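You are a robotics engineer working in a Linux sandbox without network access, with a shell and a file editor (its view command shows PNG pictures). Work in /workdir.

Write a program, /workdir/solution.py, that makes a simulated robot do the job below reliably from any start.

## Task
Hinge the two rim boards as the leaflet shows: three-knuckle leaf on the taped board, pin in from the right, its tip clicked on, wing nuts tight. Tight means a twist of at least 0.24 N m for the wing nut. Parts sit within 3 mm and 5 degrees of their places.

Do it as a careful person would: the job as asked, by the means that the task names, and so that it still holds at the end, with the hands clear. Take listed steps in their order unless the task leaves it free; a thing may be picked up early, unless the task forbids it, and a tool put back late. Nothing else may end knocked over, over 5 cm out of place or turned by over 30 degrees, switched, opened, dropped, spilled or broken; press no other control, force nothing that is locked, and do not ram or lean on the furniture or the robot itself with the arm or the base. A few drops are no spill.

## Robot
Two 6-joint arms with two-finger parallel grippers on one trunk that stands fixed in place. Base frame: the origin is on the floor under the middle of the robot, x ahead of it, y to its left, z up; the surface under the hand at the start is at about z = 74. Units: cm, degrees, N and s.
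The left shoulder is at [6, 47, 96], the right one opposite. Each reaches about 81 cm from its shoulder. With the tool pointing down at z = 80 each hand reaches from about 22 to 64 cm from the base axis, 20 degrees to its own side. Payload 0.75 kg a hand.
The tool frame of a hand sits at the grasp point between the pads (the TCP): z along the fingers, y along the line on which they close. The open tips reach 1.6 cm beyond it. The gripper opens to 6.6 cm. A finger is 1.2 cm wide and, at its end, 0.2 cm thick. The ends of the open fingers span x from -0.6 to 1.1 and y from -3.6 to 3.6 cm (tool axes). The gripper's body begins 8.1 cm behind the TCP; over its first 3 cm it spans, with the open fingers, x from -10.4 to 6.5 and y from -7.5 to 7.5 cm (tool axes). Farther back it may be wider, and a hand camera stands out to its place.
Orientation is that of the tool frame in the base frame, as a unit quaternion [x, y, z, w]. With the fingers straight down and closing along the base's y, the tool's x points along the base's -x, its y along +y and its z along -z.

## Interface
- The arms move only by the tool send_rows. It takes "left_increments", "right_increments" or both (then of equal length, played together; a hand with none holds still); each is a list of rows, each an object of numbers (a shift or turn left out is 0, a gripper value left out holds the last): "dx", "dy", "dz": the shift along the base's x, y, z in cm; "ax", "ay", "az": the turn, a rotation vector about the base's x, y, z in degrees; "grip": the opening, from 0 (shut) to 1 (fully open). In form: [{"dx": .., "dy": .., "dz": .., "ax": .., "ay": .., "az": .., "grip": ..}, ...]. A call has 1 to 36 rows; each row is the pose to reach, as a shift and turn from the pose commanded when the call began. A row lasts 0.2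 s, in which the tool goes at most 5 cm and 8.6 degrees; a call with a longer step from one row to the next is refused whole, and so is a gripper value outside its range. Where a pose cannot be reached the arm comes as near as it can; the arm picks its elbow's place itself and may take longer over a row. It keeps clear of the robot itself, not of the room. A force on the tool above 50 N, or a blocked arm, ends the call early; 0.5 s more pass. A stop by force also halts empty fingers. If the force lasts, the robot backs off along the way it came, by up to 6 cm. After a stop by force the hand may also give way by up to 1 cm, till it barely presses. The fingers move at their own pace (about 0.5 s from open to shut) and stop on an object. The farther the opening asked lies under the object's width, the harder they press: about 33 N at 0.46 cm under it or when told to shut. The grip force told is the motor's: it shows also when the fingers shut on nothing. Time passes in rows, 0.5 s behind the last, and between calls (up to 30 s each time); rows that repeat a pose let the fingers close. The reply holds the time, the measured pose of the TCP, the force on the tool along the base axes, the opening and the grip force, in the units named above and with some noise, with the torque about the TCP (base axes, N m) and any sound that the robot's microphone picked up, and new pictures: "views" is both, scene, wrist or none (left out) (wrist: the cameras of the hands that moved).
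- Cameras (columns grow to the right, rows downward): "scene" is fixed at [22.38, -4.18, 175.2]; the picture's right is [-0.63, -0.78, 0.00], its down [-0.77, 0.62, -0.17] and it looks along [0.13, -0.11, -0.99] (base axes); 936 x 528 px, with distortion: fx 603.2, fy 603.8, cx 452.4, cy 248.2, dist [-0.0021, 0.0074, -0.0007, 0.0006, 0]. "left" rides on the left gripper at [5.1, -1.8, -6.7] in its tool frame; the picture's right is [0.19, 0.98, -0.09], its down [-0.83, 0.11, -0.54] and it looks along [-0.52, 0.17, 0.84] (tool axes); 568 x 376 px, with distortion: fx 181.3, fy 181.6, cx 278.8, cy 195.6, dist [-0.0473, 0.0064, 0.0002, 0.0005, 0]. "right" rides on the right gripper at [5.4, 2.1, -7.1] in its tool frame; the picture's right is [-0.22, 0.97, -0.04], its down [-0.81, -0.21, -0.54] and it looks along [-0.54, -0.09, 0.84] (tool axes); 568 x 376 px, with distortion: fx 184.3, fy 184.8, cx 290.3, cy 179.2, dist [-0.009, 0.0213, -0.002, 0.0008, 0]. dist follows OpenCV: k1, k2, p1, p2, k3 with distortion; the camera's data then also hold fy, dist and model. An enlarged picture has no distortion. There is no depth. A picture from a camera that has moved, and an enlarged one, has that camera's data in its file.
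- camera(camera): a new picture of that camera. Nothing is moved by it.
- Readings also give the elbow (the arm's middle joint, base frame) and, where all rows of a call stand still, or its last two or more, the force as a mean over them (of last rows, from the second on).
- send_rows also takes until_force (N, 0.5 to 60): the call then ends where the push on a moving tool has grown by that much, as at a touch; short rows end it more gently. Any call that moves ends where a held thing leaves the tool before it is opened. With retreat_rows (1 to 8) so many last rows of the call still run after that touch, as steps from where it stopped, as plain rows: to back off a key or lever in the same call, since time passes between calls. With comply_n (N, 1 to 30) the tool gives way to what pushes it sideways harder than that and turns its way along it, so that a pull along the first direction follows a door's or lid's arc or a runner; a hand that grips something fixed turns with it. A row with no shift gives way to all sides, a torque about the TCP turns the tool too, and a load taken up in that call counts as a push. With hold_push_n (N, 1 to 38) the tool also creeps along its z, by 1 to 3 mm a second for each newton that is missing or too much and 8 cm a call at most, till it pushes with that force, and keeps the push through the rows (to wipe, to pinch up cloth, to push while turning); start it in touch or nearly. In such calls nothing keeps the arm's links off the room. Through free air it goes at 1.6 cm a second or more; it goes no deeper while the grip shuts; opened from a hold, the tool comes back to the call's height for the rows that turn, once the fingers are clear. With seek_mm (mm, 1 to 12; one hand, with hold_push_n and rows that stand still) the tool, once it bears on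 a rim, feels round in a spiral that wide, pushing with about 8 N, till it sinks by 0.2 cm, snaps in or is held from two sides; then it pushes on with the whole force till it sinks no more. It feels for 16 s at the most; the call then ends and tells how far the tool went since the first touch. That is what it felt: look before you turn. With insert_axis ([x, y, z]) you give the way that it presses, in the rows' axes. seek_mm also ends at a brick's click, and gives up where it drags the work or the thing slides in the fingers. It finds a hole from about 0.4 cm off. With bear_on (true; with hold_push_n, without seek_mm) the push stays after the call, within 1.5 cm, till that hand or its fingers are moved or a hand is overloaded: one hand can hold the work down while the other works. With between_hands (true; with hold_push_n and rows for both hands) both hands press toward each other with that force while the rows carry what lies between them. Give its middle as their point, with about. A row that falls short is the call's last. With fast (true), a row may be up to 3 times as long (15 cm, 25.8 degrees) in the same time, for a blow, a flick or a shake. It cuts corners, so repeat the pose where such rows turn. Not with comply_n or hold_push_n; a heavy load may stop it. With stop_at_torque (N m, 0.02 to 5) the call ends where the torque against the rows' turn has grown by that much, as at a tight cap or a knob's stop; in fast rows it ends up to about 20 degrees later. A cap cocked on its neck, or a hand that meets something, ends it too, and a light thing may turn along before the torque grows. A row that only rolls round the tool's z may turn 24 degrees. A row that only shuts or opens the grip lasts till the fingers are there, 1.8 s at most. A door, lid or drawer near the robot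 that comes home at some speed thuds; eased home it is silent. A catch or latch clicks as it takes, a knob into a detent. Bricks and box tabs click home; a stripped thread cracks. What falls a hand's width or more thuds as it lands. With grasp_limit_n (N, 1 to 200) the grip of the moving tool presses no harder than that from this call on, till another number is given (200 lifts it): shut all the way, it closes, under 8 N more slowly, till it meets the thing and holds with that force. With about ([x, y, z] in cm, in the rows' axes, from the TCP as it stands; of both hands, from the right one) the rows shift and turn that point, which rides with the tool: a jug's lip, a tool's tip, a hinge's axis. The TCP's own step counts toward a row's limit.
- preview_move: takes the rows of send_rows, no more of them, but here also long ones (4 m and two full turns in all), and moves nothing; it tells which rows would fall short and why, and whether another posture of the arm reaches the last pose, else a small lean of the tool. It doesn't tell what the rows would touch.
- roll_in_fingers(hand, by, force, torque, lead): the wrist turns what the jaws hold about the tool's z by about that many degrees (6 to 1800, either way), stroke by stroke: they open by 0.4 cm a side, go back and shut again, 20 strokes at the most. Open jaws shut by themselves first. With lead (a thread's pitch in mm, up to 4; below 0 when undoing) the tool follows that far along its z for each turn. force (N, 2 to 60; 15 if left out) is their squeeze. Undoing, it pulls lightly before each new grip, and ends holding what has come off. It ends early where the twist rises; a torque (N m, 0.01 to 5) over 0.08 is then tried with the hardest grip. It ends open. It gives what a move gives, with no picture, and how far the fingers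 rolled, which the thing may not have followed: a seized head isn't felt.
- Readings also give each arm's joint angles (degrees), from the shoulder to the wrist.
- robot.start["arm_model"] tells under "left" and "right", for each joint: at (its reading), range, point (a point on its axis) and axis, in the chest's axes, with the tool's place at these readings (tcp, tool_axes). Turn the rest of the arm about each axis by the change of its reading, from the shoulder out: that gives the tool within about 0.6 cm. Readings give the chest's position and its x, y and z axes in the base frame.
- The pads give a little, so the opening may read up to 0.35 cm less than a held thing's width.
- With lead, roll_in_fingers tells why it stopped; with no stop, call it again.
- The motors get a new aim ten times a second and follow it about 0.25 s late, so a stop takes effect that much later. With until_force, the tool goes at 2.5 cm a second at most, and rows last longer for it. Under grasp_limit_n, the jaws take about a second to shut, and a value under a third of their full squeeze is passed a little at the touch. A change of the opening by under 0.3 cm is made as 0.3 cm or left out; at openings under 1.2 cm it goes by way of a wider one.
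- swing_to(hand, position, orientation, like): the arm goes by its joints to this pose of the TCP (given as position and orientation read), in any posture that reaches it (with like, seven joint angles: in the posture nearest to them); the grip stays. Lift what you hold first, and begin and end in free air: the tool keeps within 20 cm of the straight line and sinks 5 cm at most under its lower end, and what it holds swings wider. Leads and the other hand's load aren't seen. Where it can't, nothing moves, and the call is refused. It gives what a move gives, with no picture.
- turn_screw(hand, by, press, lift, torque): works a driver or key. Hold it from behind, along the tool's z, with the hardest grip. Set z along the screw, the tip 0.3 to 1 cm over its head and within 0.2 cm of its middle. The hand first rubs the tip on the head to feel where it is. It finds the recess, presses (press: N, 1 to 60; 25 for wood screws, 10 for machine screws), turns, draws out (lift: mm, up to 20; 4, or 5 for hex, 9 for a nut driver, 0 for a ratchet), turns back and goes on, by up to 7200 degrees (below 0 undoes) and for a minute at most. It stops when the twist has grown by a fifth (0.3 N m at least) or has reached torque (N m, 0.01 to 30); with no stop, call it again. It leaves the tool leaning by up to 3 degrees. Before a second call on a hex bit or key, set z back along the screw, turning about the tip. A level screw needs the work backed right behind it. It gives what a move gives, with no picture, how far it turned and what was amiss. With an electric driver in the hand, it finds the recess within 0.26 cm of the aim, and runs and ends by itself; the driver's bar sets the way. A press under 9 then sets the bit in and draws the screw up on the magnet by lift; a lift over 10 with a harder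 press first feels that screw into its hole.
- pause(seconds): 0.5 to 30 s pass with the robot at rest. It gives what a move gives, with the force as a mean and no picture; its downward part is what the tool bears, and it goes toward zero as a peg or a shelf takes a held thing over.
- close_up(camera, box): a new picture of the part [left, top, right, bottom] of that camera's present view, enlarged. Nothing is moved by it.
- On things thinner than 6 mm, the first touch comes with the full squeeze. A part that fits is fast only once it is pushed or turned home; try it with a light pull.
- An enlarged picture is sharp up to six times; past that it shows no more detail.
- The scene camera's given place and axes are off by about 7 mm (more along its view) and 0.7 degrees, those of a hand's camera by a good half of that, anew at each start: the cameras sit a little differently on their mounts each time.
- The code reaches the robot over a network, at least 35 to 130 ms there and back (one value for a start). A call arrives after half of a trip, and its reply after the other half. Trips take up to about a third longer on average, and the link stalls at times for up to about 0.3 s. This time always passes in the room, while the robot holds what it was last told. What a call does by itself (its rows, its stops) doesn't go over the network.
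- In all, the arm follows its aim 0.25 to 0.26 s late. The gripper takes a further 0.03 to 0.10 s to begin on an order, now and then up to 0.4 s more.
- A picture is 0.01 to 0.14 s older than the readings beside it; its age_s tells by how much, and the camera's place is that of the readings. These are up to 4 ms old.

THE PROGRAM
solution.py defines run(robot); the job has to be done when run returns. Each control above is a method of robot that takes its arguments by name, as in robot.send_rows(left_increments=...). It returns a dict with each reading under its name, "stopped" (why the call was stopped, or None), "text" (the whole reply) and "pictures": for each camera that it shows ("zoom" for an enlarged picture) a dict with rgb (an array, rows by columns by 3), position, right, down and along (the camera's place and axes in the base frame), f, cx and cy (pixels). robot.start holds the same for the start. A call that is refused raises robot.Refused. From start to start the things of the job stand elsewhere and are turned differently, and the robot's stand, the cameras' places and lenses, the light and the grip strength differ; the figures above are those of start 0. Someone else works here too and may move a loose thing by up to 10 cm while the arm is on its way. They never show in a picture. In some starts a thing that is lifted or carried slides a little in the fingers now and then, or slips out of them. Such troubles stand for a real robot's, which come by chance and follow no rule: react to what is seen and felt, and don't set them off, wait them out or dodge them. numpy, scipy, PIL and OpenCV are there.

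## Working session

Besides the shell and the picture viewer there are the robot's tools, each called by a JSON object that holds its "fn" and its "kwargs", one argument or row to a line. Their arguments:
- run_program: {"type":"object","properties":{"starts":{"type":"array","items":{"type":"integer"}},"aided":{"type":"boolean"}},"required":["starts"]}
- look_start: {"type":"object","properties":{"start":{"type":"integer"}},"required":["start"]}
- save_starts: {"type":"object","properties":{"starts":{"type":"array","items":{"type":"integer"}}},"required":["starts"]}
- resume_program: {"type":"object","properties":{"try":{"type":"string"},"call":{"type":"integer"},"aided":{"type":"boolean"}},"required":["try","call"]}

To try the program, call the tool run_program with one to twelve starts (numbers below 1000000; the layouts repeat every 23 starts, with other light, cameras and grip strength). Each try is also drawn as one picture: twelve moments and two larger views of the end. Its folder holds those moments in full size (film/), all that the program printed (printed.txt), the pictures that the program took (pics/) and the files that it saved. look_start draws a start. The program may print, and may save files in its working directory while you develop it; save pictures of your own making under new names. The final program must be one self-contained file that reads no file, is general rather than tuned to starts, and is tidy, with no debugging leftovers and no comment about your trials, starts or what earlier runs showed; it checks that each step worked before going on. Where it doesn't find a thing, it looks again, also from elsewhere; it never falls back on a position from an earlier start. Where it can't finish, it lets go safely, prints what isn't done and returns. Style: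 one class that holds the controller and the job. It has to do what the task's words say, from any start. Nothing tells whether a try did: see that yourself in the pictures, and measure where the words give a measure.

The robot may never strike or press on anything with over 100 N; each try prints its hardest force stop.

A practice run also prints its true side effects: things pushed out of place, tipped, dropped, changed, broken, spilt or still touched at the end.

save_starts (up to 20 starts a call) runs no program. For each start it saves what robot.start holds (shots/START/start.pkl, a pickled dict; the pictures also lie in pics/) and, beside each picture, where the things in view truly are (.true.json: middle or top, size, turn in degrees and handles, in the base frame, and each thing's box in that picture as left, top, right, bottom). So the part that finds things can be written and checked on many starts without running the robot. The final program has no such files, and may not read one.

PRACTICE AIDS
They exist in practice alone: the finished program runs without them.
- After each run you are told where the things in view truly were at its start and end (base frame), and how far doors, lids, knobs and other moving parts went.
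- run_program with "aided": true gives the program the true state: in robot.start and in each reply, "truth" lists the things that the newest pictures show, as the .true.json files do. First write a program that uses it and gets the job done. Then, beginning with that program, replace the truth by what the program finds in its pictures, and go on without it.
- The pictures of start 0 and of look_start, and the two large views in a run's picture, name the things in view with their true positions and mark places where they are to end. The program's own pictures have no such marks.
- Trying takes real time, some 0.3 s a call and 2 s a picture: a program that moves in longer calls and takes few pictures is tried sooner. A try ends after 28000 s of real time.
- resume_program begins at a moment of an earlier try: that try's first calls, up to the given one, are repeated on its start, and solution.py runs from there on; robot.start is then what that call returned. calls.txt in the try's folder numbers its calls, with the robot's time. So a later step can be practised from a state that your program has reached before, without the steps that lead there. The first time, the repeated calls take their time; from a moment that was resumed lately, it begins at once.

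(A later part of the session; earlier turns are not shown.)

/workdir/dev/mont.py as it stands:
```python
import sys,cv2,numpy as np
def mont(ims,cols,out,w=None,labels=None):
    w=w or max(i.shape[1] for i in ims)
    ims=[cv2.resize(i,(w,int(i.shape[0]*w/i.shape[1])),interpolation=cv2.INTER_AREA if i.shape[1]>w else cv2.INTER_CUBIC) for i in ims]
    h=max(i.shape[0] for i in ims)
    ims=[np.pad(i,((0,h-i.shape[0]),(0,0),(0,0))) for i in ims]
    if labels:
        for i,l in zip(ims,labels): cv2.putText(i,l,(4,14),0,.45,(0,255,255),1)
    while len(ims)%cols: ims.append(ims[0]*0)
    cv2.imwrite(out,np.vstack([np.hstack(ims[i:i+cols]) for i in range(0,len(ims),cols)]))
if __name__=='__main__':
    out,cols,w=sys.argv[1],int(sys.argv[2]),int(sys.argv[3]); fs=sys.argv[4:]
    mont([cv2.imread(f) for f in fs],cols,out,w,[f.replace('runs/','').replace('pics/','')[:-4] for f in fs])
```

```bash
cd /workdir && wc -l src/* && ls runs | tail -8 && cat go.sh s.sh l.sh mk.sh && cat src/50_find*
```

```text
   65 src/10_geom.py
   62 src/15_kin.py
  190 src/20_shapes.py
  236 src/30_vision.py
  424 src/40_base.py
  214 src/50_find.py
   86 src/55_locate.py
   91 src/60_plan.py
  172 src/70_handle.py
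  315 src/80_fit.py
   41 src/90_job.py
 1896 total
042_start1
043_start1
044_start0
044_start11
044_start12
044_start3
044_start5
044_start8
#!/bin/bash
cd /workdir; if [ -n "$1" ]; then grep "CHECKPOINT $2 " runs/$1/out.txt; echo "def run(robot): go(robot,'$1/ck_$2.pkl')" | ./mk.sh; else echo "def run(robot): go(robot)" | ./mk.sh; fi
#!/bin/bash
# anomalies of the last N runs
cd /workdir; for d in $(ls -d runs/* | tail -${1:-1}); do echo "== $d"; grep -E "GHOST|LOST|FAILED|UNLOAD|Stopped|Error|REFUSED|plan .* inf|END|force|blocked|out of reach|could not|SURVEY|ends|heard|NOTE" $d/out.txt | sed -E 's/; the commanded pose is now the measured one//; s/SURVEY .*/SURVEY/; s/stopped in //' | tr -s ' ' | cut -c1-110 | tr '\n' '|' | cut -c1-${2:-700}; echo; done
#!/bin/bash
# log lines of a run between two call numbers; montage of the overlays in that range
cd /workdir; d=runs/$1; awk -v a=$2 -v b=$3 '{n=$1; sub("#","",n); if (n+0>=a && n+0<=b) print}' $d/out.txt | grep -vE "${4:-creep|twist}" | tr -s ' ' | cut -c1-170
f=$(ls $d/o/*.jpg | awk -F/ -v a=$2 -v b=$3 '{n=substr($NF,1,4)+0; if (n>=a && n<=b) print}' | tail -${5:-8}); [ -n "$f" ] && python3 dev/mont.py dev/a.jpg 4 360 $f
#!/bin/bash
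# development build: sources + wrapper + experiment read from stdin
cd /workdir; cat src/*.py dev/wrap.py - > solution.py; python3 -m py_compile solution.py

    def align_scene(self):
        """Correct the scene camera's place, so that it agrees with the hands about the boards."""
        for arm in self.arms:
            self.park(arm)
        view, seen, _, support = self.sight_board(None, True)
        if support > 0.45:
            seen = self.refit([view], self.shapes["board"], shift(*seen[:3, 3])
                              @ turn(z=heading(seen[:, 0])), [1, 1, 1, 0.01, 0.01, 1])[0]
            self.scene_pose = self.board @ inv(seen) @ self.scene_pose
        self.table = self.board[2, 3] - BOARD[2] * self.size

    # ------------------------------------------------------------ finding the parts

    def middle(self, kind, pose):
        corners = corners_of(self.shapes[kind])
        return apply(pose, (corners.min(axis=0) + corners.max(axis=0)) / 2)

    def over_board(self, spot, margin):
        return (np.abs(apply(inv(self.board), spot)) < BOARD * self.size + margin)[:2].all()

    def like_table(self, rgb):
        light = np.log((rgb.sum(axis=-1) + 10) / (self.table_colour.sum() + 10))
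        alike = norm(hue(rgb) - hue(self.table_colour), axis=-1) < 0.16 + 0.12 * np.abs(light)
        return alike & (light < 0.55) & (light > -0.9)

    def map_table(self, views, hidden_cells):
        """Mark the cells in which pictures by one camera show the bare table."""
        grid = GRID + UP * self.table
        x, y, _ = np.moveaxis(apply(inv(self.board), grid), 2, 0)
        around = (x > -19) & (x < 9) & (np.abs(y) < 20) & ((np.abs(y) > 9) | (x < -12))
        tops = [(image, covered & ~hidden_cells)
                for image, covered in (from_above(view, grid, CELL) for view in views)]
        colours = [image[covered & around] for image, covered in tops]
        if sum(map(len, colours)):
            self.table_colour = np.median(np.vstack(colours), axis=0)
            for image, covered in tops:
                self.bare |= covered & self.like_table(image) & (norm(edge_field(image), axis=2) < 0.3)

    def likeness(self, view, kind, pose):
        """How well the colour within an outline suits the part, from -1 to 1."""
        colour = colour_of(view, self.shapes[kind], pose)
        brassy = (-hue(colour).sum() - 0.9) / 0.4
        dark = (110 - colour.mean()) / 30
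        return np.clip({"pin": brassy, "tip": brassy, "nut": -brassy}.get(kind, min(dark, -brassy)), -1, 1)

    def candidates(self, view, kind, spot, radius, keep):
        """Places near a spot where a part may lie, by its outline and its colours."""
        step, cell, lifts = {"nut": (12, 0.12, [0]), "tip": (15, 0.12, [0]),
                             "pin": (4, 0.2, [0.7])}.get(kind, (6, 0.22, [1.8, 0]))
        found, back = [], inv(self.board)
        levels = [self.table + lift for lift in lifts]
        if (self.loose or self.fitted) and self.over_board(spot, radius / 2):
            levels.append(self.board[2, 3] + 0.1)
        for level, stance in product(levels, stances(kind, self.size)):
            poses = [shift(*spot[:2], level) @ turn(z=yaw) @ stance for yaw in range(0, 360, step)]
            for score, pose in search(view, self.shapes[kind], poses, radius, cell, keep):
                middle, aloft = self.middle(kind, pose), level > self.board[2, 3]
                (x, y, _), = seen = apply(back, [middle])
                covered = hidden(seen, (back @ view.pose)[:3, 3], self.shapes["board"].solids[:1], 0)[0]
                if covered or aloft != self.over_board(middle, 0) or not -30 < x < 13 + 7 * (abs(y) > 12):
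                    continue
                merit = self.likeness(view, kind, pose)
                if kind in ("pin", "tip"):
                    alone = lookup(self.bare, ring(2.3, 0) + apply(pose, (0, 0, -0.9))).mean()
                    merit = min(merit, 2 * alone - 0.7 * (kind == "tip"))
                found.append(SimpleNamespace(kind=kind, pose=pose, score=score + 0.15 * merit))
        return sorted(found, key=lambda part: -part.score)

    def survey(self):
        """Map the table anew with all three cameras, and look for the parts that are missing."""
        for arm in self.arms:
            self.park(arm)
        shots = [(self.photo(None, spot, 18), spot)
                 for spot in box((36, 60), (-40, -16, 8, 32), [self.table])]
        shade = [self.shaded(arm, self.joints(arm), GRID + UP * self.table) for arm in self.arms]
        self.bare[:] = False
        self.map_table([view for view, _ in shots], shade[0] | shade[1])
        for arm in self.arms:
            views = []
            for x, y in ((3, 24), (-15, 19), (-17, 2), (0, 8)):
                spot = apply(self.board, (x, arm.side * y, 0))[:2] + self.random.uniform(-2, 2, 2)
                spot = np.r_[spot, self.table]
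                if self.look_at(arm, spot, 17):
                    views.append(self.photo(arm, spot, 16))
                    shots.append((views[-1], spot))
            self.map_table(views, np.False_)
            self.park(arm)
        missing = {kind: count - sum(part.kind == kind for part in self.loose + self.fitted)
                   for kind, (count, _) in KIT.items()}
        found = {kind: [part for view, spot in shots for part in self.candidates(view, kind, spot, 13, 10)]
                 for kind in KIT if missing[kind] > 0}
        for kind, parts in found.items():
            for part in sorted(parts, key=lambda part: -part.score):
                if missing[kind] and part.score > KIT[kind][1] and not self.explained(part):
                    self.loose.append(part)
                    missing[kind] -= 1
        log('SURVEY', [(p.kind, round(float(p.score), 2), *self.middle(p.kind, p.pose)[:2].round().tolist()) for p in self.loose])  # DEV
        self.chart()

    def explained(self, part):
        """Whether a candidate is where another part lies, or where a close look found none."""
        middle, small = self.middle(part.kind, part.pose), part.kind in ("nut", "tip")
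        for other in self.loose + self.fitted[2 * small:]:
            if lookup(grown(footprint(apply(other.pose, corners_of(self.shapes[other.kind]))), 0.4),
                      middle):
                return True
        return any(kind == part.kind and norm((spot - middle)[:2]) < (1 if small else 3)
                   for kind, spot in self.ghosts)

    def chart(self, without=None, leeway=0.0):
        """Heights that the fingers must clear, and the wider ones for the hand and for travel."""
        clutter = ~self.bare
        heights = np.full(clutter.shape, self.table, np.float32)
        things = self.loose + self.fitted + [SimpleNamespace(kind=kind, pose=self.board)
                                             for kind in ("board", "brackets")]
        for thing in things:
            shape = self.shapes[thing.kind]
            clutter &= ~grown(footprint(apply(thing.pose, corners_of(shape))),
                              1.4 + leeway * (thing is without))
            for body in shape.solids if thing is not without else ():
                heights = np.maximum(heights, roof(thing.pose, *body))
        clutter = grown(~grown(~clutter, 0.6), 0.6)
        behind = apply(inv(self.board), GRID)[..., 0] - 11
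        self.heights = np.maximum(heights, np.float32(self.table + 2.0 * clutter))
        tall = np.float32(self.table + clutter * np.clip(3.2 + 2 * behind, 3.2, 16))
        self.ceiling = grown(np.maximum(heights, tall), 1.6) + 0.9

    def find(self, kind):
        for attempt in range(4):
            known = [part for part in self.loose if part.kind == kind]
            if known:
                return known[0]
            if attempt == 1:
                self.ghosts = []
            if attempt < 3:
                self.survey()
        raise RuntimeError(f"no loose {NAMES[kind]} was found")

    def forget(self, part):
        self.loose = [other for other in self.loose if other is not part]

    def viewpoints(self, arm, spot, distances):
        """Poses in which a hand's camera sees a spot, their costs, and the rays to the camera."""
        bearing = heading(spot - arm.shoulder)
        poses = np.array([pointing(spot, bearing + swing, tilt, roll) @ shift(-x * distance, 0, -distance)
                          for swing, tilt, roll, x, distance in product(
                              (0, -25, 25), range(0, 61, 10), range(-150, 181, 30), (0, 0.3), distances)])
        rays = apply(poses, [arm.mount[:3, 3]])[:, 0] - spot
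        return poses, self.pose_costs(arm, poses, OPEN, UP), rays

    def look_at(self, arm, spot, distance):
        """Point an open hand at a spot, so that its camera sees it from above."""
        poses, costs, rays = self.viewpoints(arm, spot, [distance])
        costs += 3 * norm(rays[:, :2], axis=1) / np.abs(rays[:, 2]) + self.random.uniform(0, 0.5, len(costs))
        if np.isinf(costs.min()):
            return False
        self.park(self.other(arm))
        return self.travel(arm, poses[costs.argmin()], grip=OPEN)

    def sight(self, arm, part, radius):
        """Measure where a loose part lies, looking up to radius from where it was."""
        extent = norm(np.ptp(corners_of(self.shapes[part.kind]), axis=0)) / 2
        view = self.photo(arm, self.middle(part.kind, part.pose), extent + radius + 0.5)
        support, pose = self.recognise(view, part, radius)
        log('sight', part.kind, support, gap(part.pose, pose), 'h', pose[2, 3] - self.table, pose[2, :3], self.likeness(view, part.kind, pose)); show(view, [(self.shapes[part.kind], pose)], part.kind)  # DEV
        if support > 0.52:
            part.pose, part.rolled = self.resting(part.kind, pose, view), abs(pose[2, 1]) > 0.12
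        return support > 0.52

    def recognise(self, view, part, radius):
        """The best fit of a part near its last pose, level or else leaning: support and pose."""
        kind, shape = part.kind, self.shapes[part.kind]

        def rated(guess, *settings):
            pose, _, support = self.refit([view], shape, guess, *settings)
            if kind == "pin":
                support = min(support, self.refit([view], self.shapes["tip"], pose, [0.05] * 6, (4, 3))[2])
            return support, spun_like(kind, pose, part.pose)

        guesses = [part.pose] + [pose for _, pose in search(view, shape, [
            nudged(part.pose, np.r_[0, 0, 0, 0, 0, yaw]) for yaw in (0, -4, 4)], radius, 0.1)]
        guesses += [other.pose for other
                    in self.candidates(view, kind, self.middle(kind, part.pose), radius, 2)[:3]]
        variants = {"nut": (turn(z=-18), turn(z=18)), "pin": (shift(z=-0.3), shift(z=0.3))}.get(kind, ())
        fits = [rated(guess @ variant, [0.3, 0.3, 0.3, 3, 3, 8])
                for guess in guesses for variant in (turn(), *variants)]
        centre = shift(*self.middle(kind, turn()))
        for attempt in range(48):
            fits.sort(key=lambda fit: -fit[0])
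            if fits[0][0] > 0.7:
                break
            lean = self.random.normal(0, [0.15, 0.15, 0.3, 14, 14, 5])
            guess = nudged(fits[attempt % 2][1] @ centre, lean) @ inv(centre)
            fit = rated(guess, [0.5, 0.5, 0.5, 10, 10, 10], (24, 16, 10, 6, 4, 3, 3))
            if -0.5 < apply(fit[1], corners_of(shape))[:, 2].min() - self.table < 5.5:
                fits.append(fit)
        return max(fits, key=lambda fit: fit[0])

    def resting(self, kind, pose, view):
        """A seen pose set down on the surface under it, along the line of sight.

        A nut that has rolled on to a wing is taken nearly level, one finger down at that wing.
        """
        if kind not in ("nut", "tip"):
            return pose
        lowest = apply(pose, corners_of(self.shapes[kind]))[:, 2].min()
        ray = pose[:3, 3] - view.pose[:3, 3]
        above = lowest - (self.board[2, 3] if self.over_board(pose[:3, 3], 0) else self.table)
        if -1.5 < above < 0.45:
            pose = shift(*ray * (np.clip(0.3 * above, -0.05, 1) - above) / ray[2]) @ pose
        if abs(pose[2, 2]) < 0.7:
            pose = pose @ turn(z=0.7 * wrapped(heading(pose[2, :2]), 180))
        return pose
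```

```bash
cd /workdir && cat src/10_geom.py src/20_shapes.py src/30_vision.py
```

```text
"""Fit a loose-pin stage hinge to two boards: leaves, pin, tip and four wing nuts.

Lengths are in cm, angles in degrees, poses are 4x4 matrices. The parts are found by
fitting the outlines of their models to the edges in the pictures.
"""
from itertools import product
from types import SimpleNamespace

import cv2
import numpy as np
from scipy.optimize import least_squares
from scipy.spatial import ConvexHull
from scipy.spatial.transform import Rotation

# ---------------------------------------------------------------- poses

HANDS = ("left", "right")
UP = np.array([0.0, 0.0, 1.0])
inv = np.linalg.inv
norm = np.linalg.norm


def shift(x=0.0, y=0.0, z=0.0):
    pose = np.eye(4)
    pose[:3, 3] = x, y, z
    return pose


def turn(x=0.0, y=0.0, z=0.0):
    """The pose of a rotation vector."""
    pose = np.eye(4)
    pose[:3, :3] = cv2.Rodrigues(np.radians([float(x), float(y), float(z)]))[0]
    return pose


def nudged(pose, change):
    """The pose shifted by change[:3] and turned about its own origin by change[3:6]."""
    out = turn(*change[3:6]) @ pose
    out[:3, 3] = pose[:3, 3] + change[:3]
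    return out


def gap(start, end):
    """The change for which nudged(start, change) is end."""
    spin = Rotation.from_matrix(end[:3, :3] @ start[:3, :3].T).as_rotvec(degrees=True)
    return np.r_[end[:3, 3] - start[:3, 3], spin]


def apply(pose, points):
    """Points moved by one pose, or rows of points moved by each of many poses."""
    offset = pose[:3, 3] if pose.ndim == 2 else pose[..., None, :3, 3]
    return np.asarray(points) @ pose[..., :3, :3].swapaxes(-1, -2) + offset


def heading(vector):
    return np.degrees(np.arctan2(vector[1], vector[0]))


def angle(a, b):
    return np.degrees(np.arctan2(norm(np.cross(a, b)), np.dot(a, b)))


def wrapped(degrees, period=360.0):
    return (degrees + period / 2) % period - period / 2


# ---------------------------------------------------------------- shapes
# Dimensions are those of a kit of size 1; the size of the kit at hand is measured.
# Board frame: origin on the top at the middle of the seam, x towards the tape, z up.

BOARD = np.array([10.9, 6.95, 3.7])
STUD_X, STUD_Y, STUD_HEIGHT = 3.38, 2.87, 0.95
PLATE = 0.27
AXIS_HEIGHT = 0.87
HINGE_END = 4.35
PIN_LENGTH = 10.0
CAP_LENGTH, CAP_RADIUS = 1.78, 0.735
NUT_SPAN, PITCH = 3.2, 0.1
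OPEN = 6.6
FORK_WIDE, FORK_SNUG, FORK_PLAY = 1.9, 1.3, 32  # openings round a nut's hub, and the free turn
FINGER_END = np.array([0.34, 0.0, 1.57])
NAMES = {"leaf3": "three-knuckle leaf", "leaf2": "two-knuckle leaf", "pin": "pin",
         "tip": "pin tip", "nut": "wing nut"}
# Each kind of part, how many there are, and the least score at which one counts as seen.
KIT = {"leaf3": (1, 0.4), "leaf2": (1, 0.4), "pin": (1, 0.55), "nut": (4, 0.45), "tip": (1, 0.55)}
REGRIP = 4.0  # what a put-down costs in a plan
TIGHT = 0.7  # N m as read: well above the 0.24 asked for, since the reading includes friction


def solid(points):
    """A convex body: its corners and its face planes."""
    hull = ConvexHull(points)
    return hull.points[hull.vertices], np.unique(hull.equations.round(6), axis=0)


def box(xs, ys, zs):
    return np.array([(x, y, z) for x in xs for y in ys for z in zs], float)


def ring(radius, z, centre=(0.0, 0.0)):
    a = np.linspace(0, 2 * np.pi, 33)
    return np.c_[centre[0] + radius * np.cos(a), centre[1] + radius * np.sin(a), np.full(33, z)]


def lathe(profile, centre=(0.0, 0.0)):
    """Corners of the body that (radius, z) pairs make when spun about z."""
    return np.vstack([ring(radius, z, centre) for radius, z in profile])


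def make_shape(size, bodies, marks=(), point=np.inf):
    """Convex bodies, whose silhouettes show, and lines that show on their faces.

    The outline beyond the height point is short but telling, and gets more weight.
    """
    return SimpleNamespace(solids=[solid(size * body) for body in bodies], point=size * point,
                           marks=[size * np.array(mark, float) for mark in marks])


def board_shape(size):
    length, width, height = BOARD
    studs = [lathe([(0.29, 0), (0.29, STUD_HEIGHT - 0.07), (0.22, STUD_HEIGHT)], (x, y))
             for x in (-STUD_X, STUD_X) for y in (-STUD_Y, STUD_Y)]
    block = np.vstack([box((-length, length), (-width, width), (-height, -0.1)),
                       box((0.1 - length, length - 0.1), (0.1 - width, width - 0.1), [0])])
    lines = [[(x, 0.2 - width, 0), (x, width - 0.2, 0)] for x in (-0.11, 0.11, 8.075, 10.23)]
    return make_shape(size, [block] + studs, lines)


def brackets_shape(size):
    """The lugs that hold the boards to the table."""
    return make_shape(size, [box(xs, (side * BOARD[1], side * 9.1), (-BOARD[2], 0.6 - BOARD[2]))
                             for xs in ((4.2, 6.55), (-8.2, -5.85)) for side in (1, -1)])


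def leaf_shape(size, knuckles):
    """Origin under the middle of the hinge axis, the plate towards x."""
    barrel = apply(shift(z=AXIS_HEIGHT) @ turn(x=90), lathe([(0.6, -0.81), (0.6, 0.81)]))
    bodies = [box((0.72, 4.95), (-4.37, 4.37), (0, PLATE))]
    for y in (np.arange(knuckles) - (knuckles - 1) / 2) * 3.53:
        web = box((0.4, 0.8), (-0.81, 0.81), (0.05, 0.45))
        bodies.append(np.vstack([barrel, web]) + (0, y, 0))
    return make_shape(size, bodies, [ring(0.35, PLATE, (STUD_X, y)) for y in (-STUD_Y, STUD_Y)])


def cap_body():
    return lathe([(CAP_RADIUS, 0), (CAP_RADIUS, -1.47), (0.48, -CAP_LENGTH)])


def pin_shape(size):
    """Origin under the head, z towards the point."""
    shaft = lathe([(0.285, 0), (0.285, PIN_LENGTH - 0.52), (0.215, PIN_LENGTH - 0.15),
                   (0.11, PIN_LENGTH)])
    return make_shape(size, [cap_body(), shaft], point=PIN_LENGTH - 0.6)


def tip_shape(size):
    """Origin in the mouth of the bore, z out of it."""
    return make_shape(size, [cap_body()])


def nut_shape(size):
    """Origin in the middle of the seat, z up the bore, the wings along y."""
    edge = [(0.5, 0.12), (0.79, 0.12), (1.57, 0.9), (1.59, 1.49), (1.54, 1.67), (1.375, 1.77),
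            (1.12, 1.775), (0.95, 1.68), (0.5, 0.96)]
    wing = np.array([(x, y, z) for x in (-0.14, 0.14) for y, z in edge])
    hub = lathe([(0.635, 0), (0.54, 0.92)])
    return make_shape(size, [hub, wing, wing * (1, -1, 1)], [ring(0.33, 0), ring(0.33, 0.92)])


def finger_shape(width):
    """Both fingers at an opening, in the tool's frame."""
    root = [(1.72, 0.66, -5), (-2.56, 0.66, -5), (2.12, 3.08, -5), (-2.0, 3.08, -5)]
    finger = np.vstack([box((-0.17, 0.84), (0, 0.18), [FINGER_END[2]]), root]) + (0, width / 2, 0)
    return make_shape(1, [finger, finger * (1, -1, 1)])


def stances(kind, size):
    """The ways a part rests on a level surface, with its middle over the origin."""
    if kind == "nut":
        poses = [shift(-0.8, 0, 0.635) @ turn(y=90), np.eye(4)]
    elif kind == "tip":
        poses = [shift(CAP_LENGTH / 2, 0, CAP_RADIUS) @ turn(y=90), turn(y=180)]
    elif kind == "pin":
        poses = [shift(-4, 0, CAP_RADIUS) @ turn(y=92)]
    else:
        poses = [shift(-2.2)]
    return [shift(*pose[:3, 3] * (size - 1)) @ pose for pose in poses]


def spins(kind):
    """Turns of a part that leave it looking the same."""
    return np.array([turn(z=z) for z in range(0, 360, 12 if kind in ("pin", "tip") else 360)])


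def spun_like(kind, pose, other):
    """Of the poses in which a part looks the same, the one nearest to another pose."""
    m = pose[:3, :3].T @ other[:3, :3]
    period = {"pin": 0.1, "tip": 0.1, "nut": 180}.get(kind, 360)
    return pose @ turn(z=period * round(heading((m[0, 0] + m[1, 1], m[1, 0] - m[0, 1])) / period))


def corners_of(shape):
    return np.vstack([corners for corners, _ in shape.solids])


def grips_for(kind, size):
    """Ways to hold a part: the tool's poses in the part's frame, the widths, and costs."""
    rows = []

    def add(centre, frame, width, leans, bites, cost=0.0):
        for lean, flip, (aside, depth) in product(leans, (0, 180), bites):
            pose = (shift(*size * np.array(centre)) @ frame @ turn(y=180 + lean) @ turn(z=flip)
                    @ shift(*(aside, 0, depth) - FINGER_END))
            rows.append((pose, width * size, cost + 0.5 * abs(aside) + 0.5 * (bites[0][1] - depth)))

    if kind == "nut":
        add((0, 0, 1.2), turn(), NUT_SPAN, range(-130, 131, 10),
            [(0, 0.7), (0, 0.4), (0.3, 0.3), (-0.3, 0.3)])
        add((0, 0, 0.55), turn(x=90), 1.15, np.r_[-120:-59:15, 60:121:15], [(0, 0.25)], 1.5)
    elif kind in ("pin", "tip"):
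        add((0, 0, -0.95), turn(), 2 * CAP_RADIUS, range(50, 181 if kind == "tip" else 136, 5),
            [(0, 0.45), (0, 0.3)])
        if kind == "tip":
            add((0, 0, -0.95), turn(), 2 * CAP_RADIUS, range(135, 161, 5), [(0, 0.1)], 1.0)
    else:
        leans = np.arange(-45, 46, 7.5)
        if kind == "leaf3":
            add((0, 0, AXIS_HEIGHT), turn(), 1.62, leans, [(0, 0.1)])
        else:
            add((0, 0, AXIS_HEIGHT), turn(), 5.15, leans, [(0, -0.17)])
        for y, cant in product([0] if kind == "leaf3" else [-1.765, 1.765], (0, -15, -30, -42)):
            add((0, y, AXIS_HEIGHT), turn(y=cant) @ turn(z=90), 1.2, range(-30, 31, 15),
                [(0, 0.5)], 12.0)
    poses, widths, costs = map(np.array, zip(*rows))
    return SimpleNamespace(poses=poses, widths=widths, costs=costs)


def push_poses():
    """Tool poses in which a side of the shut fingers bears on the origin along z, and costs."""
    faces = ((0, 11, (0.98, 0)), (180, 20, (-0.42, 0)), (-90, 24, (0.28, 0.49)), (90, 24, (0.28, -0.49)))
    rows = [(spin @ turn(y=270 + slope + lean) @ turn(z=roll + skew) @ shift(-x, -y, -0.87),
             (lean / 10) ** 2 + (skew / 12) ** 2)
            for spin, (roll, slope, (x, y)), lean, skew
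            in product(spins("tip"), faces, (-6, 0, 6, 12), (-12, 0, 12))]
    return map(np.array, zip(*rows))


def hand_points(width):
    """Outermost points of the fingers, for one or many openings, and of the hand's body."""
    end, root = box((-0.17, 0.84), [0.2], [1.57]), box((-2.6, 2.1), [3.1], [-5])
    finger = np.vstack([end * (1, 0, 1), *np.linspace(end, root, 9)])
    finger = finger + np.multiply.outer(width, [[0, 0.5, 0]])
    body = np.vstack([box((-10.4, -6), (-2.5, 2.5), [-8.8]), box((-3, 3), (-7.5, 7.5), [-8.1]),
                      box([6.5], (-3, 3), [-6]), box((-4, 4), (-4, 4), [-18])])
    return np.concatenate([finger, finger * (1, -1, 1)], axis=-2), body

# ---------------------------------------------------------------- vision


def make_view(picture):
    """A picture with its lens and the pose of its camera as the robot reads it."""
    pose = np.eye(4)
    pose[:3] = np.array([picture[key] for key in ("right", "down", "along", "position")]).T
    return SimpleNamespace(rgb=np.float32(picture["rgb"]), f=picture["f"], pose=pose,
                           centre=np.array([picture["cx"], picture["cy"]]), blockers=[])


def project(view, points):
    """Pixels of points given in the camera's frame."""
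    return view.centre + view.f * points[..., :2] / np.maximum(points[..., 2:], 0.05)


def sample(image, pixels):
    return cv2.remap(image, np.float32(pixels), None, cv2.INTER_LINEAR,
                     borderMode=cv2.BORDER_REPLICATE)


def hidden(points, eye, solids, margin):
    """Which points the solids, grown by margin, hide from the eye."""
    out = np.zeros(len(points), bool)
    for _, planes in solids:
        room = margin - planes[:, :3] @ eye - planes[:, 3]
        rate = (points - eye) @ planes[:, :3].T + 1e-12
        reach = room / rate
        enter = np.where(rate < 0, reach, 0).max(axis=1)
        leave = np.where(rate > 0, reach, 1).min(axis=1)
        out |= np.maximum(enter, 0) < np.minimum(leave, 1)
    return out


def outline(view, shape, pose, count=300):
    """Visible edge points (shape's frame) and their normals in the picture.

    pose is that of the shape in the camera's frame; so are those of view.blockers.
    """
    eye = inv(pose)[:3, 3]
    lines = list(shape.marks)
    for corners, planes in shape.solids:
        ahead = -planes[np.argmax(planes[:, :3] @ eye + planes[:, 3]), :3]
        rays = corners - eye
        flat = rays @ np.linalg.svd(ahead[None])[2][1:].T / (rays @ ahead)[:, None]
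        order = cv2.convexHull(np.float32(flat - flat.mean(axis=0)), returnPoints=False)[:, 0]
        lines.append(corners[np.r_[order, order[0]]])
    starts = np.vstack([line[:-1] for line in lines])
    steps = np.vstack([np.diff(line, axis=0) for line in lines])
    weights = 1 + 4 * (starts[:, 2] + steps[:, 2] / 2 > shape.point)
    run = np.r_[0, np.cumsum(weights * norm(steps, axis=1))]
    places = np.interp((np.arange(count) + 0.5) / count * run[-1], run, np.arange(len(run)))
    which = places.astype(int)
    points = starts[which] + (places - which)[:, None] * steps[which]
    seen = apply(pose, points)
    pixels = project(view, seen)
    along = project(view, apply(pose, points + 0.01 * steps[which])) - pixels
    normals = along[:, ::-1] * (1, -1) / (norm(along, axis=1)[:, None] + 1e-12)
    keep = (seen[:, 2] > 1) & ~hidden(points, eye, shape.solids, -0.01)
    keep &= ((pixels > 4) & (pixels < np.array(view.rgb.shape[1::-1]) - 5)).all(axis=1)
    for other, place, margin in view.blockers:
        back = inv(place)
        keep &= ~hidden(apply(back, seen), back[:3, 3], other.solids, margin)
    return points[keep], normals[keep]


def contrast(step, level):
    """Relative colour steps, with changes of hue counted above those that shadows make."""
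    ratio = step / (level + 12)
    grey = ratio.mean(axis=-1, keepdims=True)
    return 0.6 * grey + 1.6 * (ratio - grey)


def edges_across(view, pixels, normals, reach):
    """Offsets and strengths (0 to 1) of the edges on the normals, within reach pixels."""
    offsets = np.arange(-reach - 3, reach + 4)
    spots = pixels[:, None] + offsets[:, None] * normals[:, None]
    aside = (normals[:, ::-1] * (1, -1))[:, None]
    strip = sum(sample(view.rgb, spots + k * aside) for k in (-2.4, -1.2, 0, 1.2, 2.4)) / 5
    strip = cv2.GaussianBlur(strip, (7, 1), 1.0)
    slope = norm(strip[:, 3:-1] - strip[:, 1:-3], axis=2)
    before, after = strip[:, 1:-5], strip[:, 5:-1]
    size = norm(contrast(after - before, (after + before) / 2), axis=2)
    low, mid, high = slope[:, :-2], slope[:, 1:-1], slope[:, 2:]
    peak = (mid > low) & (mid >= high)
    fine = np.where(peak, 0.5 * (low - high) / np.minimum(low - 2 * mid + high, -1e-6), 0)
    floor = 0.05 + 2 * np.percentile(size, 30)
    return offsets[3:-3] + fine, peak * size ** 3 / (size ** 3 + floor ** 3)


def fit_edges(items, spread, reaches=(16, 10, 6, 4, 3, 3)):
    """Fit parameters so that outlines lie on edges.

    items are (view, shape, place, count), where place(parameters) is the shape's pose in
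    the camera's frame; spread is how far each parameter is expected to lie from zero.
    Gives the parameters, their covariance and each item's share of outline on an edge.
    """
    spread = np.array(spread, float)
    unit = np.eye(len(spread))
    x = np.zeros(len(spread))
    normal, support = unit, []
    for reach in reaches:
        slopes, offsets, strengths, owners = [], [], [], []
        for index, (view, shape, place, count) in enumerate(items):
            points, normals = outline(view, shape, place(x * spread), count)
            if len(points) < 3:
                continue
            pixels = project(view, apply(place(x * spread), points))
            moved = [project(view, apply(place((x + 1e-3 * e) * spread), points)) for e in unit]
            slopes.append(((np.array(moved) - pixels) * normals).sum(axis=2).T / 1e-3)
            offset, strength = edges_across(view, pixels, normals, int(reach) + 3)
            offsets.append(offset)
            strengths.append(strength)
            owners.append(np.full(len(points), index))
        if not slopes:
            return x, np.diag(spread ** 2), np.zeros(len(items))
        slopes, offsets, strengths = np.vstack(slopes), np.vstack(offsets), np.vstack(strengths)
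        owners, rows, step = np.concatenate(owners), np.arange(len(slopes)), 0 * x
        for width in reach * np.array([0.7, 0.5, 0.4, 0.33]):
            votes = strengths / (1 + ((offsets - (slopes @ step)[:, None]) / width) ** 2) ** 2
            best = votes.argmax(axis=1)
            weights = votes[rows, best] / (1 + 0.5 * reach) ** 2
            normal = slopes.T @ (weights[:, None] * slopes) + unit
            step = np.linalg.solve(normal, slopes.T @ (weights * offsets[rows, best]) - x)
        x = x + step
        near = np.abs(offsets - (slopes @ step)[:, None]) < 0.6 * reach
        hits = (strengths * near).max(axis=1)
        support = [hits[owners == i].sum() / max((owners == i).sum(), 0.15 * item[3])
                   for i, item in enumerate(items)]
    return x * spread, inv(normal) * np.outer(spread, spread), np.array(support)


def edge_field(image):
    """Per pixel, the doubled direction of the edge, as long as the edge is certain."""
    image = cv2.GaussianBlur(image, (0, 0), 0.7)
    gx, gy = (contrast(cv2.Sobel(image, -1, *axis) / 4, image) for axis in ((1, 0), (0, 1)))
    xx, yy, xy = (gx * gx).sum(axis=2), (gy * gy).sum(axis=2), (gx * gy).sum(axis=2)
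    field = np.dstack([xx - yy, 2 * xy]) / (xx + yy + 0.12 ** 2)[..., None]
    return cv2.GaussianBlur(field, (0, 0), 0.7)


def search(view, shape, poses, radius, cell, keep=1):
    """Slide each pose (base frame) level by up to radius; the best (score, pose) pairs."""
    corners = apply(poses[0], corners_of(shape))
    middle = np.r_[poses[0][:2, 3], np.median(corners[:, 2])]
    eye, back = view.pose[:3, 3], inv(view.pose)

    def on_plane(pixels):
        rays = np.c_[(pixels - view.centre) / view.f, np.ones(len(pixels))] @ back[:3, :3]
        spots = eye + rays * (middle[2] - eye[2]) / np.minimum(rays[:, 2:], -0.05)
        return (spots - middle)[:, :2] / cell

    pad = int(1.6 * norm(corners - middle, axis=1).max() / cell) + 3
    half = int(radius / cell)
    ticks = np.arange(-half - pad, half + pad + 1) * cell
    grid = middle + np.dstack([*np.meshgrid(ticks, ticks), np.zeros((len(ticks),) * 2)])
    image, covered = from_above(view, grid, cell)
    field = edge_field(image) * covered[..., None]
    best = np.zeros((2 * half + 1,) * 2, np.float32)
    winner = np.zeros(best.shape, int)
    for index, pose in enumerate(poses):
        points, normals = outline(view, shape, back @ pose, 240)
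        drawn = project(view, apply(back @ pose, points))
        spots = on_plane(drawn)
        along = on_plane(drawn + normals[:, ::-1] * (1, -1)) - spots
        twice = 2 * np.arctan2(along[:, 0], -along[:, 1])
        inside = (np.abs(spots) < pad).all(axis=1)
        columns, rows = (np.round(spots[inside]).astype(int) + pad).T
        template = np.zeros((2 * pad + 1, 2 * pad + 1, 2), np.float32)
        np.add.at(template, (rows, columns), np.c_[np.cos(twice), np.sin(twice)][inside])
        score = cv2.matchTemplate(field, template, cv2.TM_CCORR) / max(len(points), 60)
        winner[score > best] = index
        best = np.maximum(best, score)
    rows, columns = np.nonzero((best == cv2.dilate(best, np.ones((9, 9)))) & (best > 0.05))
    order = np.argsort(-best[rows, columns])[:keep]
    return [(best[r, c], shift((c - half) * cell, (r - half) * cell) @ poses[winner[r, c]])
            for r, c in zip(rows[order], columns[order])]



def from_above(view, points, cell):
    """The picture's colours at a grid of points, and which of them it covers."""
    seen = apply(inv(view.pose), points)
    pixels = project(view, seen)
    inside = ((pixels > 2) & (pixels < np.array(view.rgb.shape[1::-1]) - 3)).all(axis=-1)
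    blur = 0.35 * cell * view.f / np.median(seen[inside][:, 2]) if inside.any() else 1
    return sample(cv2.GaussianBlur(view.rgb, (0, 0), max(0.3, blur)), pixels), inside


def hue(rgb):
    """Two colour ratios that do not change with brightness."""
    return np.diff(np.log(rgb + 6), axis=-1)


def colour_of(view, shape, pose):
    """The median colour over a shape's first body."""
    corners = shape.solids[0][0]
    points = np.array([corners.mean(axis=0) * (1 - k) + corners * k for k in (0.2, 0.4, 0.6, 0.8)])
    return np.median(sample(view.rgb, project(view, apply(inv(view.pose) @ pose, points))), (0, 1))


# ---------------------------------------------------------------- maps of the table

CELL = 0.2
GRID = np.dstack(np.meshgrid(np.arange(14, 82, CELL), np.arange(-60, 52, CELL), [0], indexing="ij"))


def cells(points):
    index = np.round((np.asarray(points)[..., :2] - GRID[0, 0, :2]) / CELL).astype(np.int32)
    return np.clip(index, 0, np.array(GRID.shape[:2]) - 1)


def lookup(chart, points):
    index = cells(points)
    return chart[index[..., 0], index[..., 1]]


def footprint(points):
    mask = np.zeros(GRID.shape[:2], np.uint8)
    return cv2.fillConvexPoly(mask, cv2.convexHull(np.int32(cells(points)[:, ::-1])), 1) > 0


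def roof(pose, corners, planes):
    """The height of a convex body's upper side over each cell, zero beside it."""
    planes, under = planes @ inv(pose), footprint(apply(pose, corners))
    planes = planes[planes[:, 2] > 0.3]
    heights = np.zeros(under.shape, np.float32)
    heights[under] = (-(GRID[under] @ planes[:, :3].T + planes[:, 3]) / planes[:, 2]).min(axis=1)
    return heights


def grown(chart, radius):
    size = 2 * round(radius / CELL) + 1
    disc = cv2.getStructuringElement(cv2.MORPH_ELLIPSE, (size, size))
    return cv2.dilate(np.float32(chart), disc).astype(chart.dtype)
```

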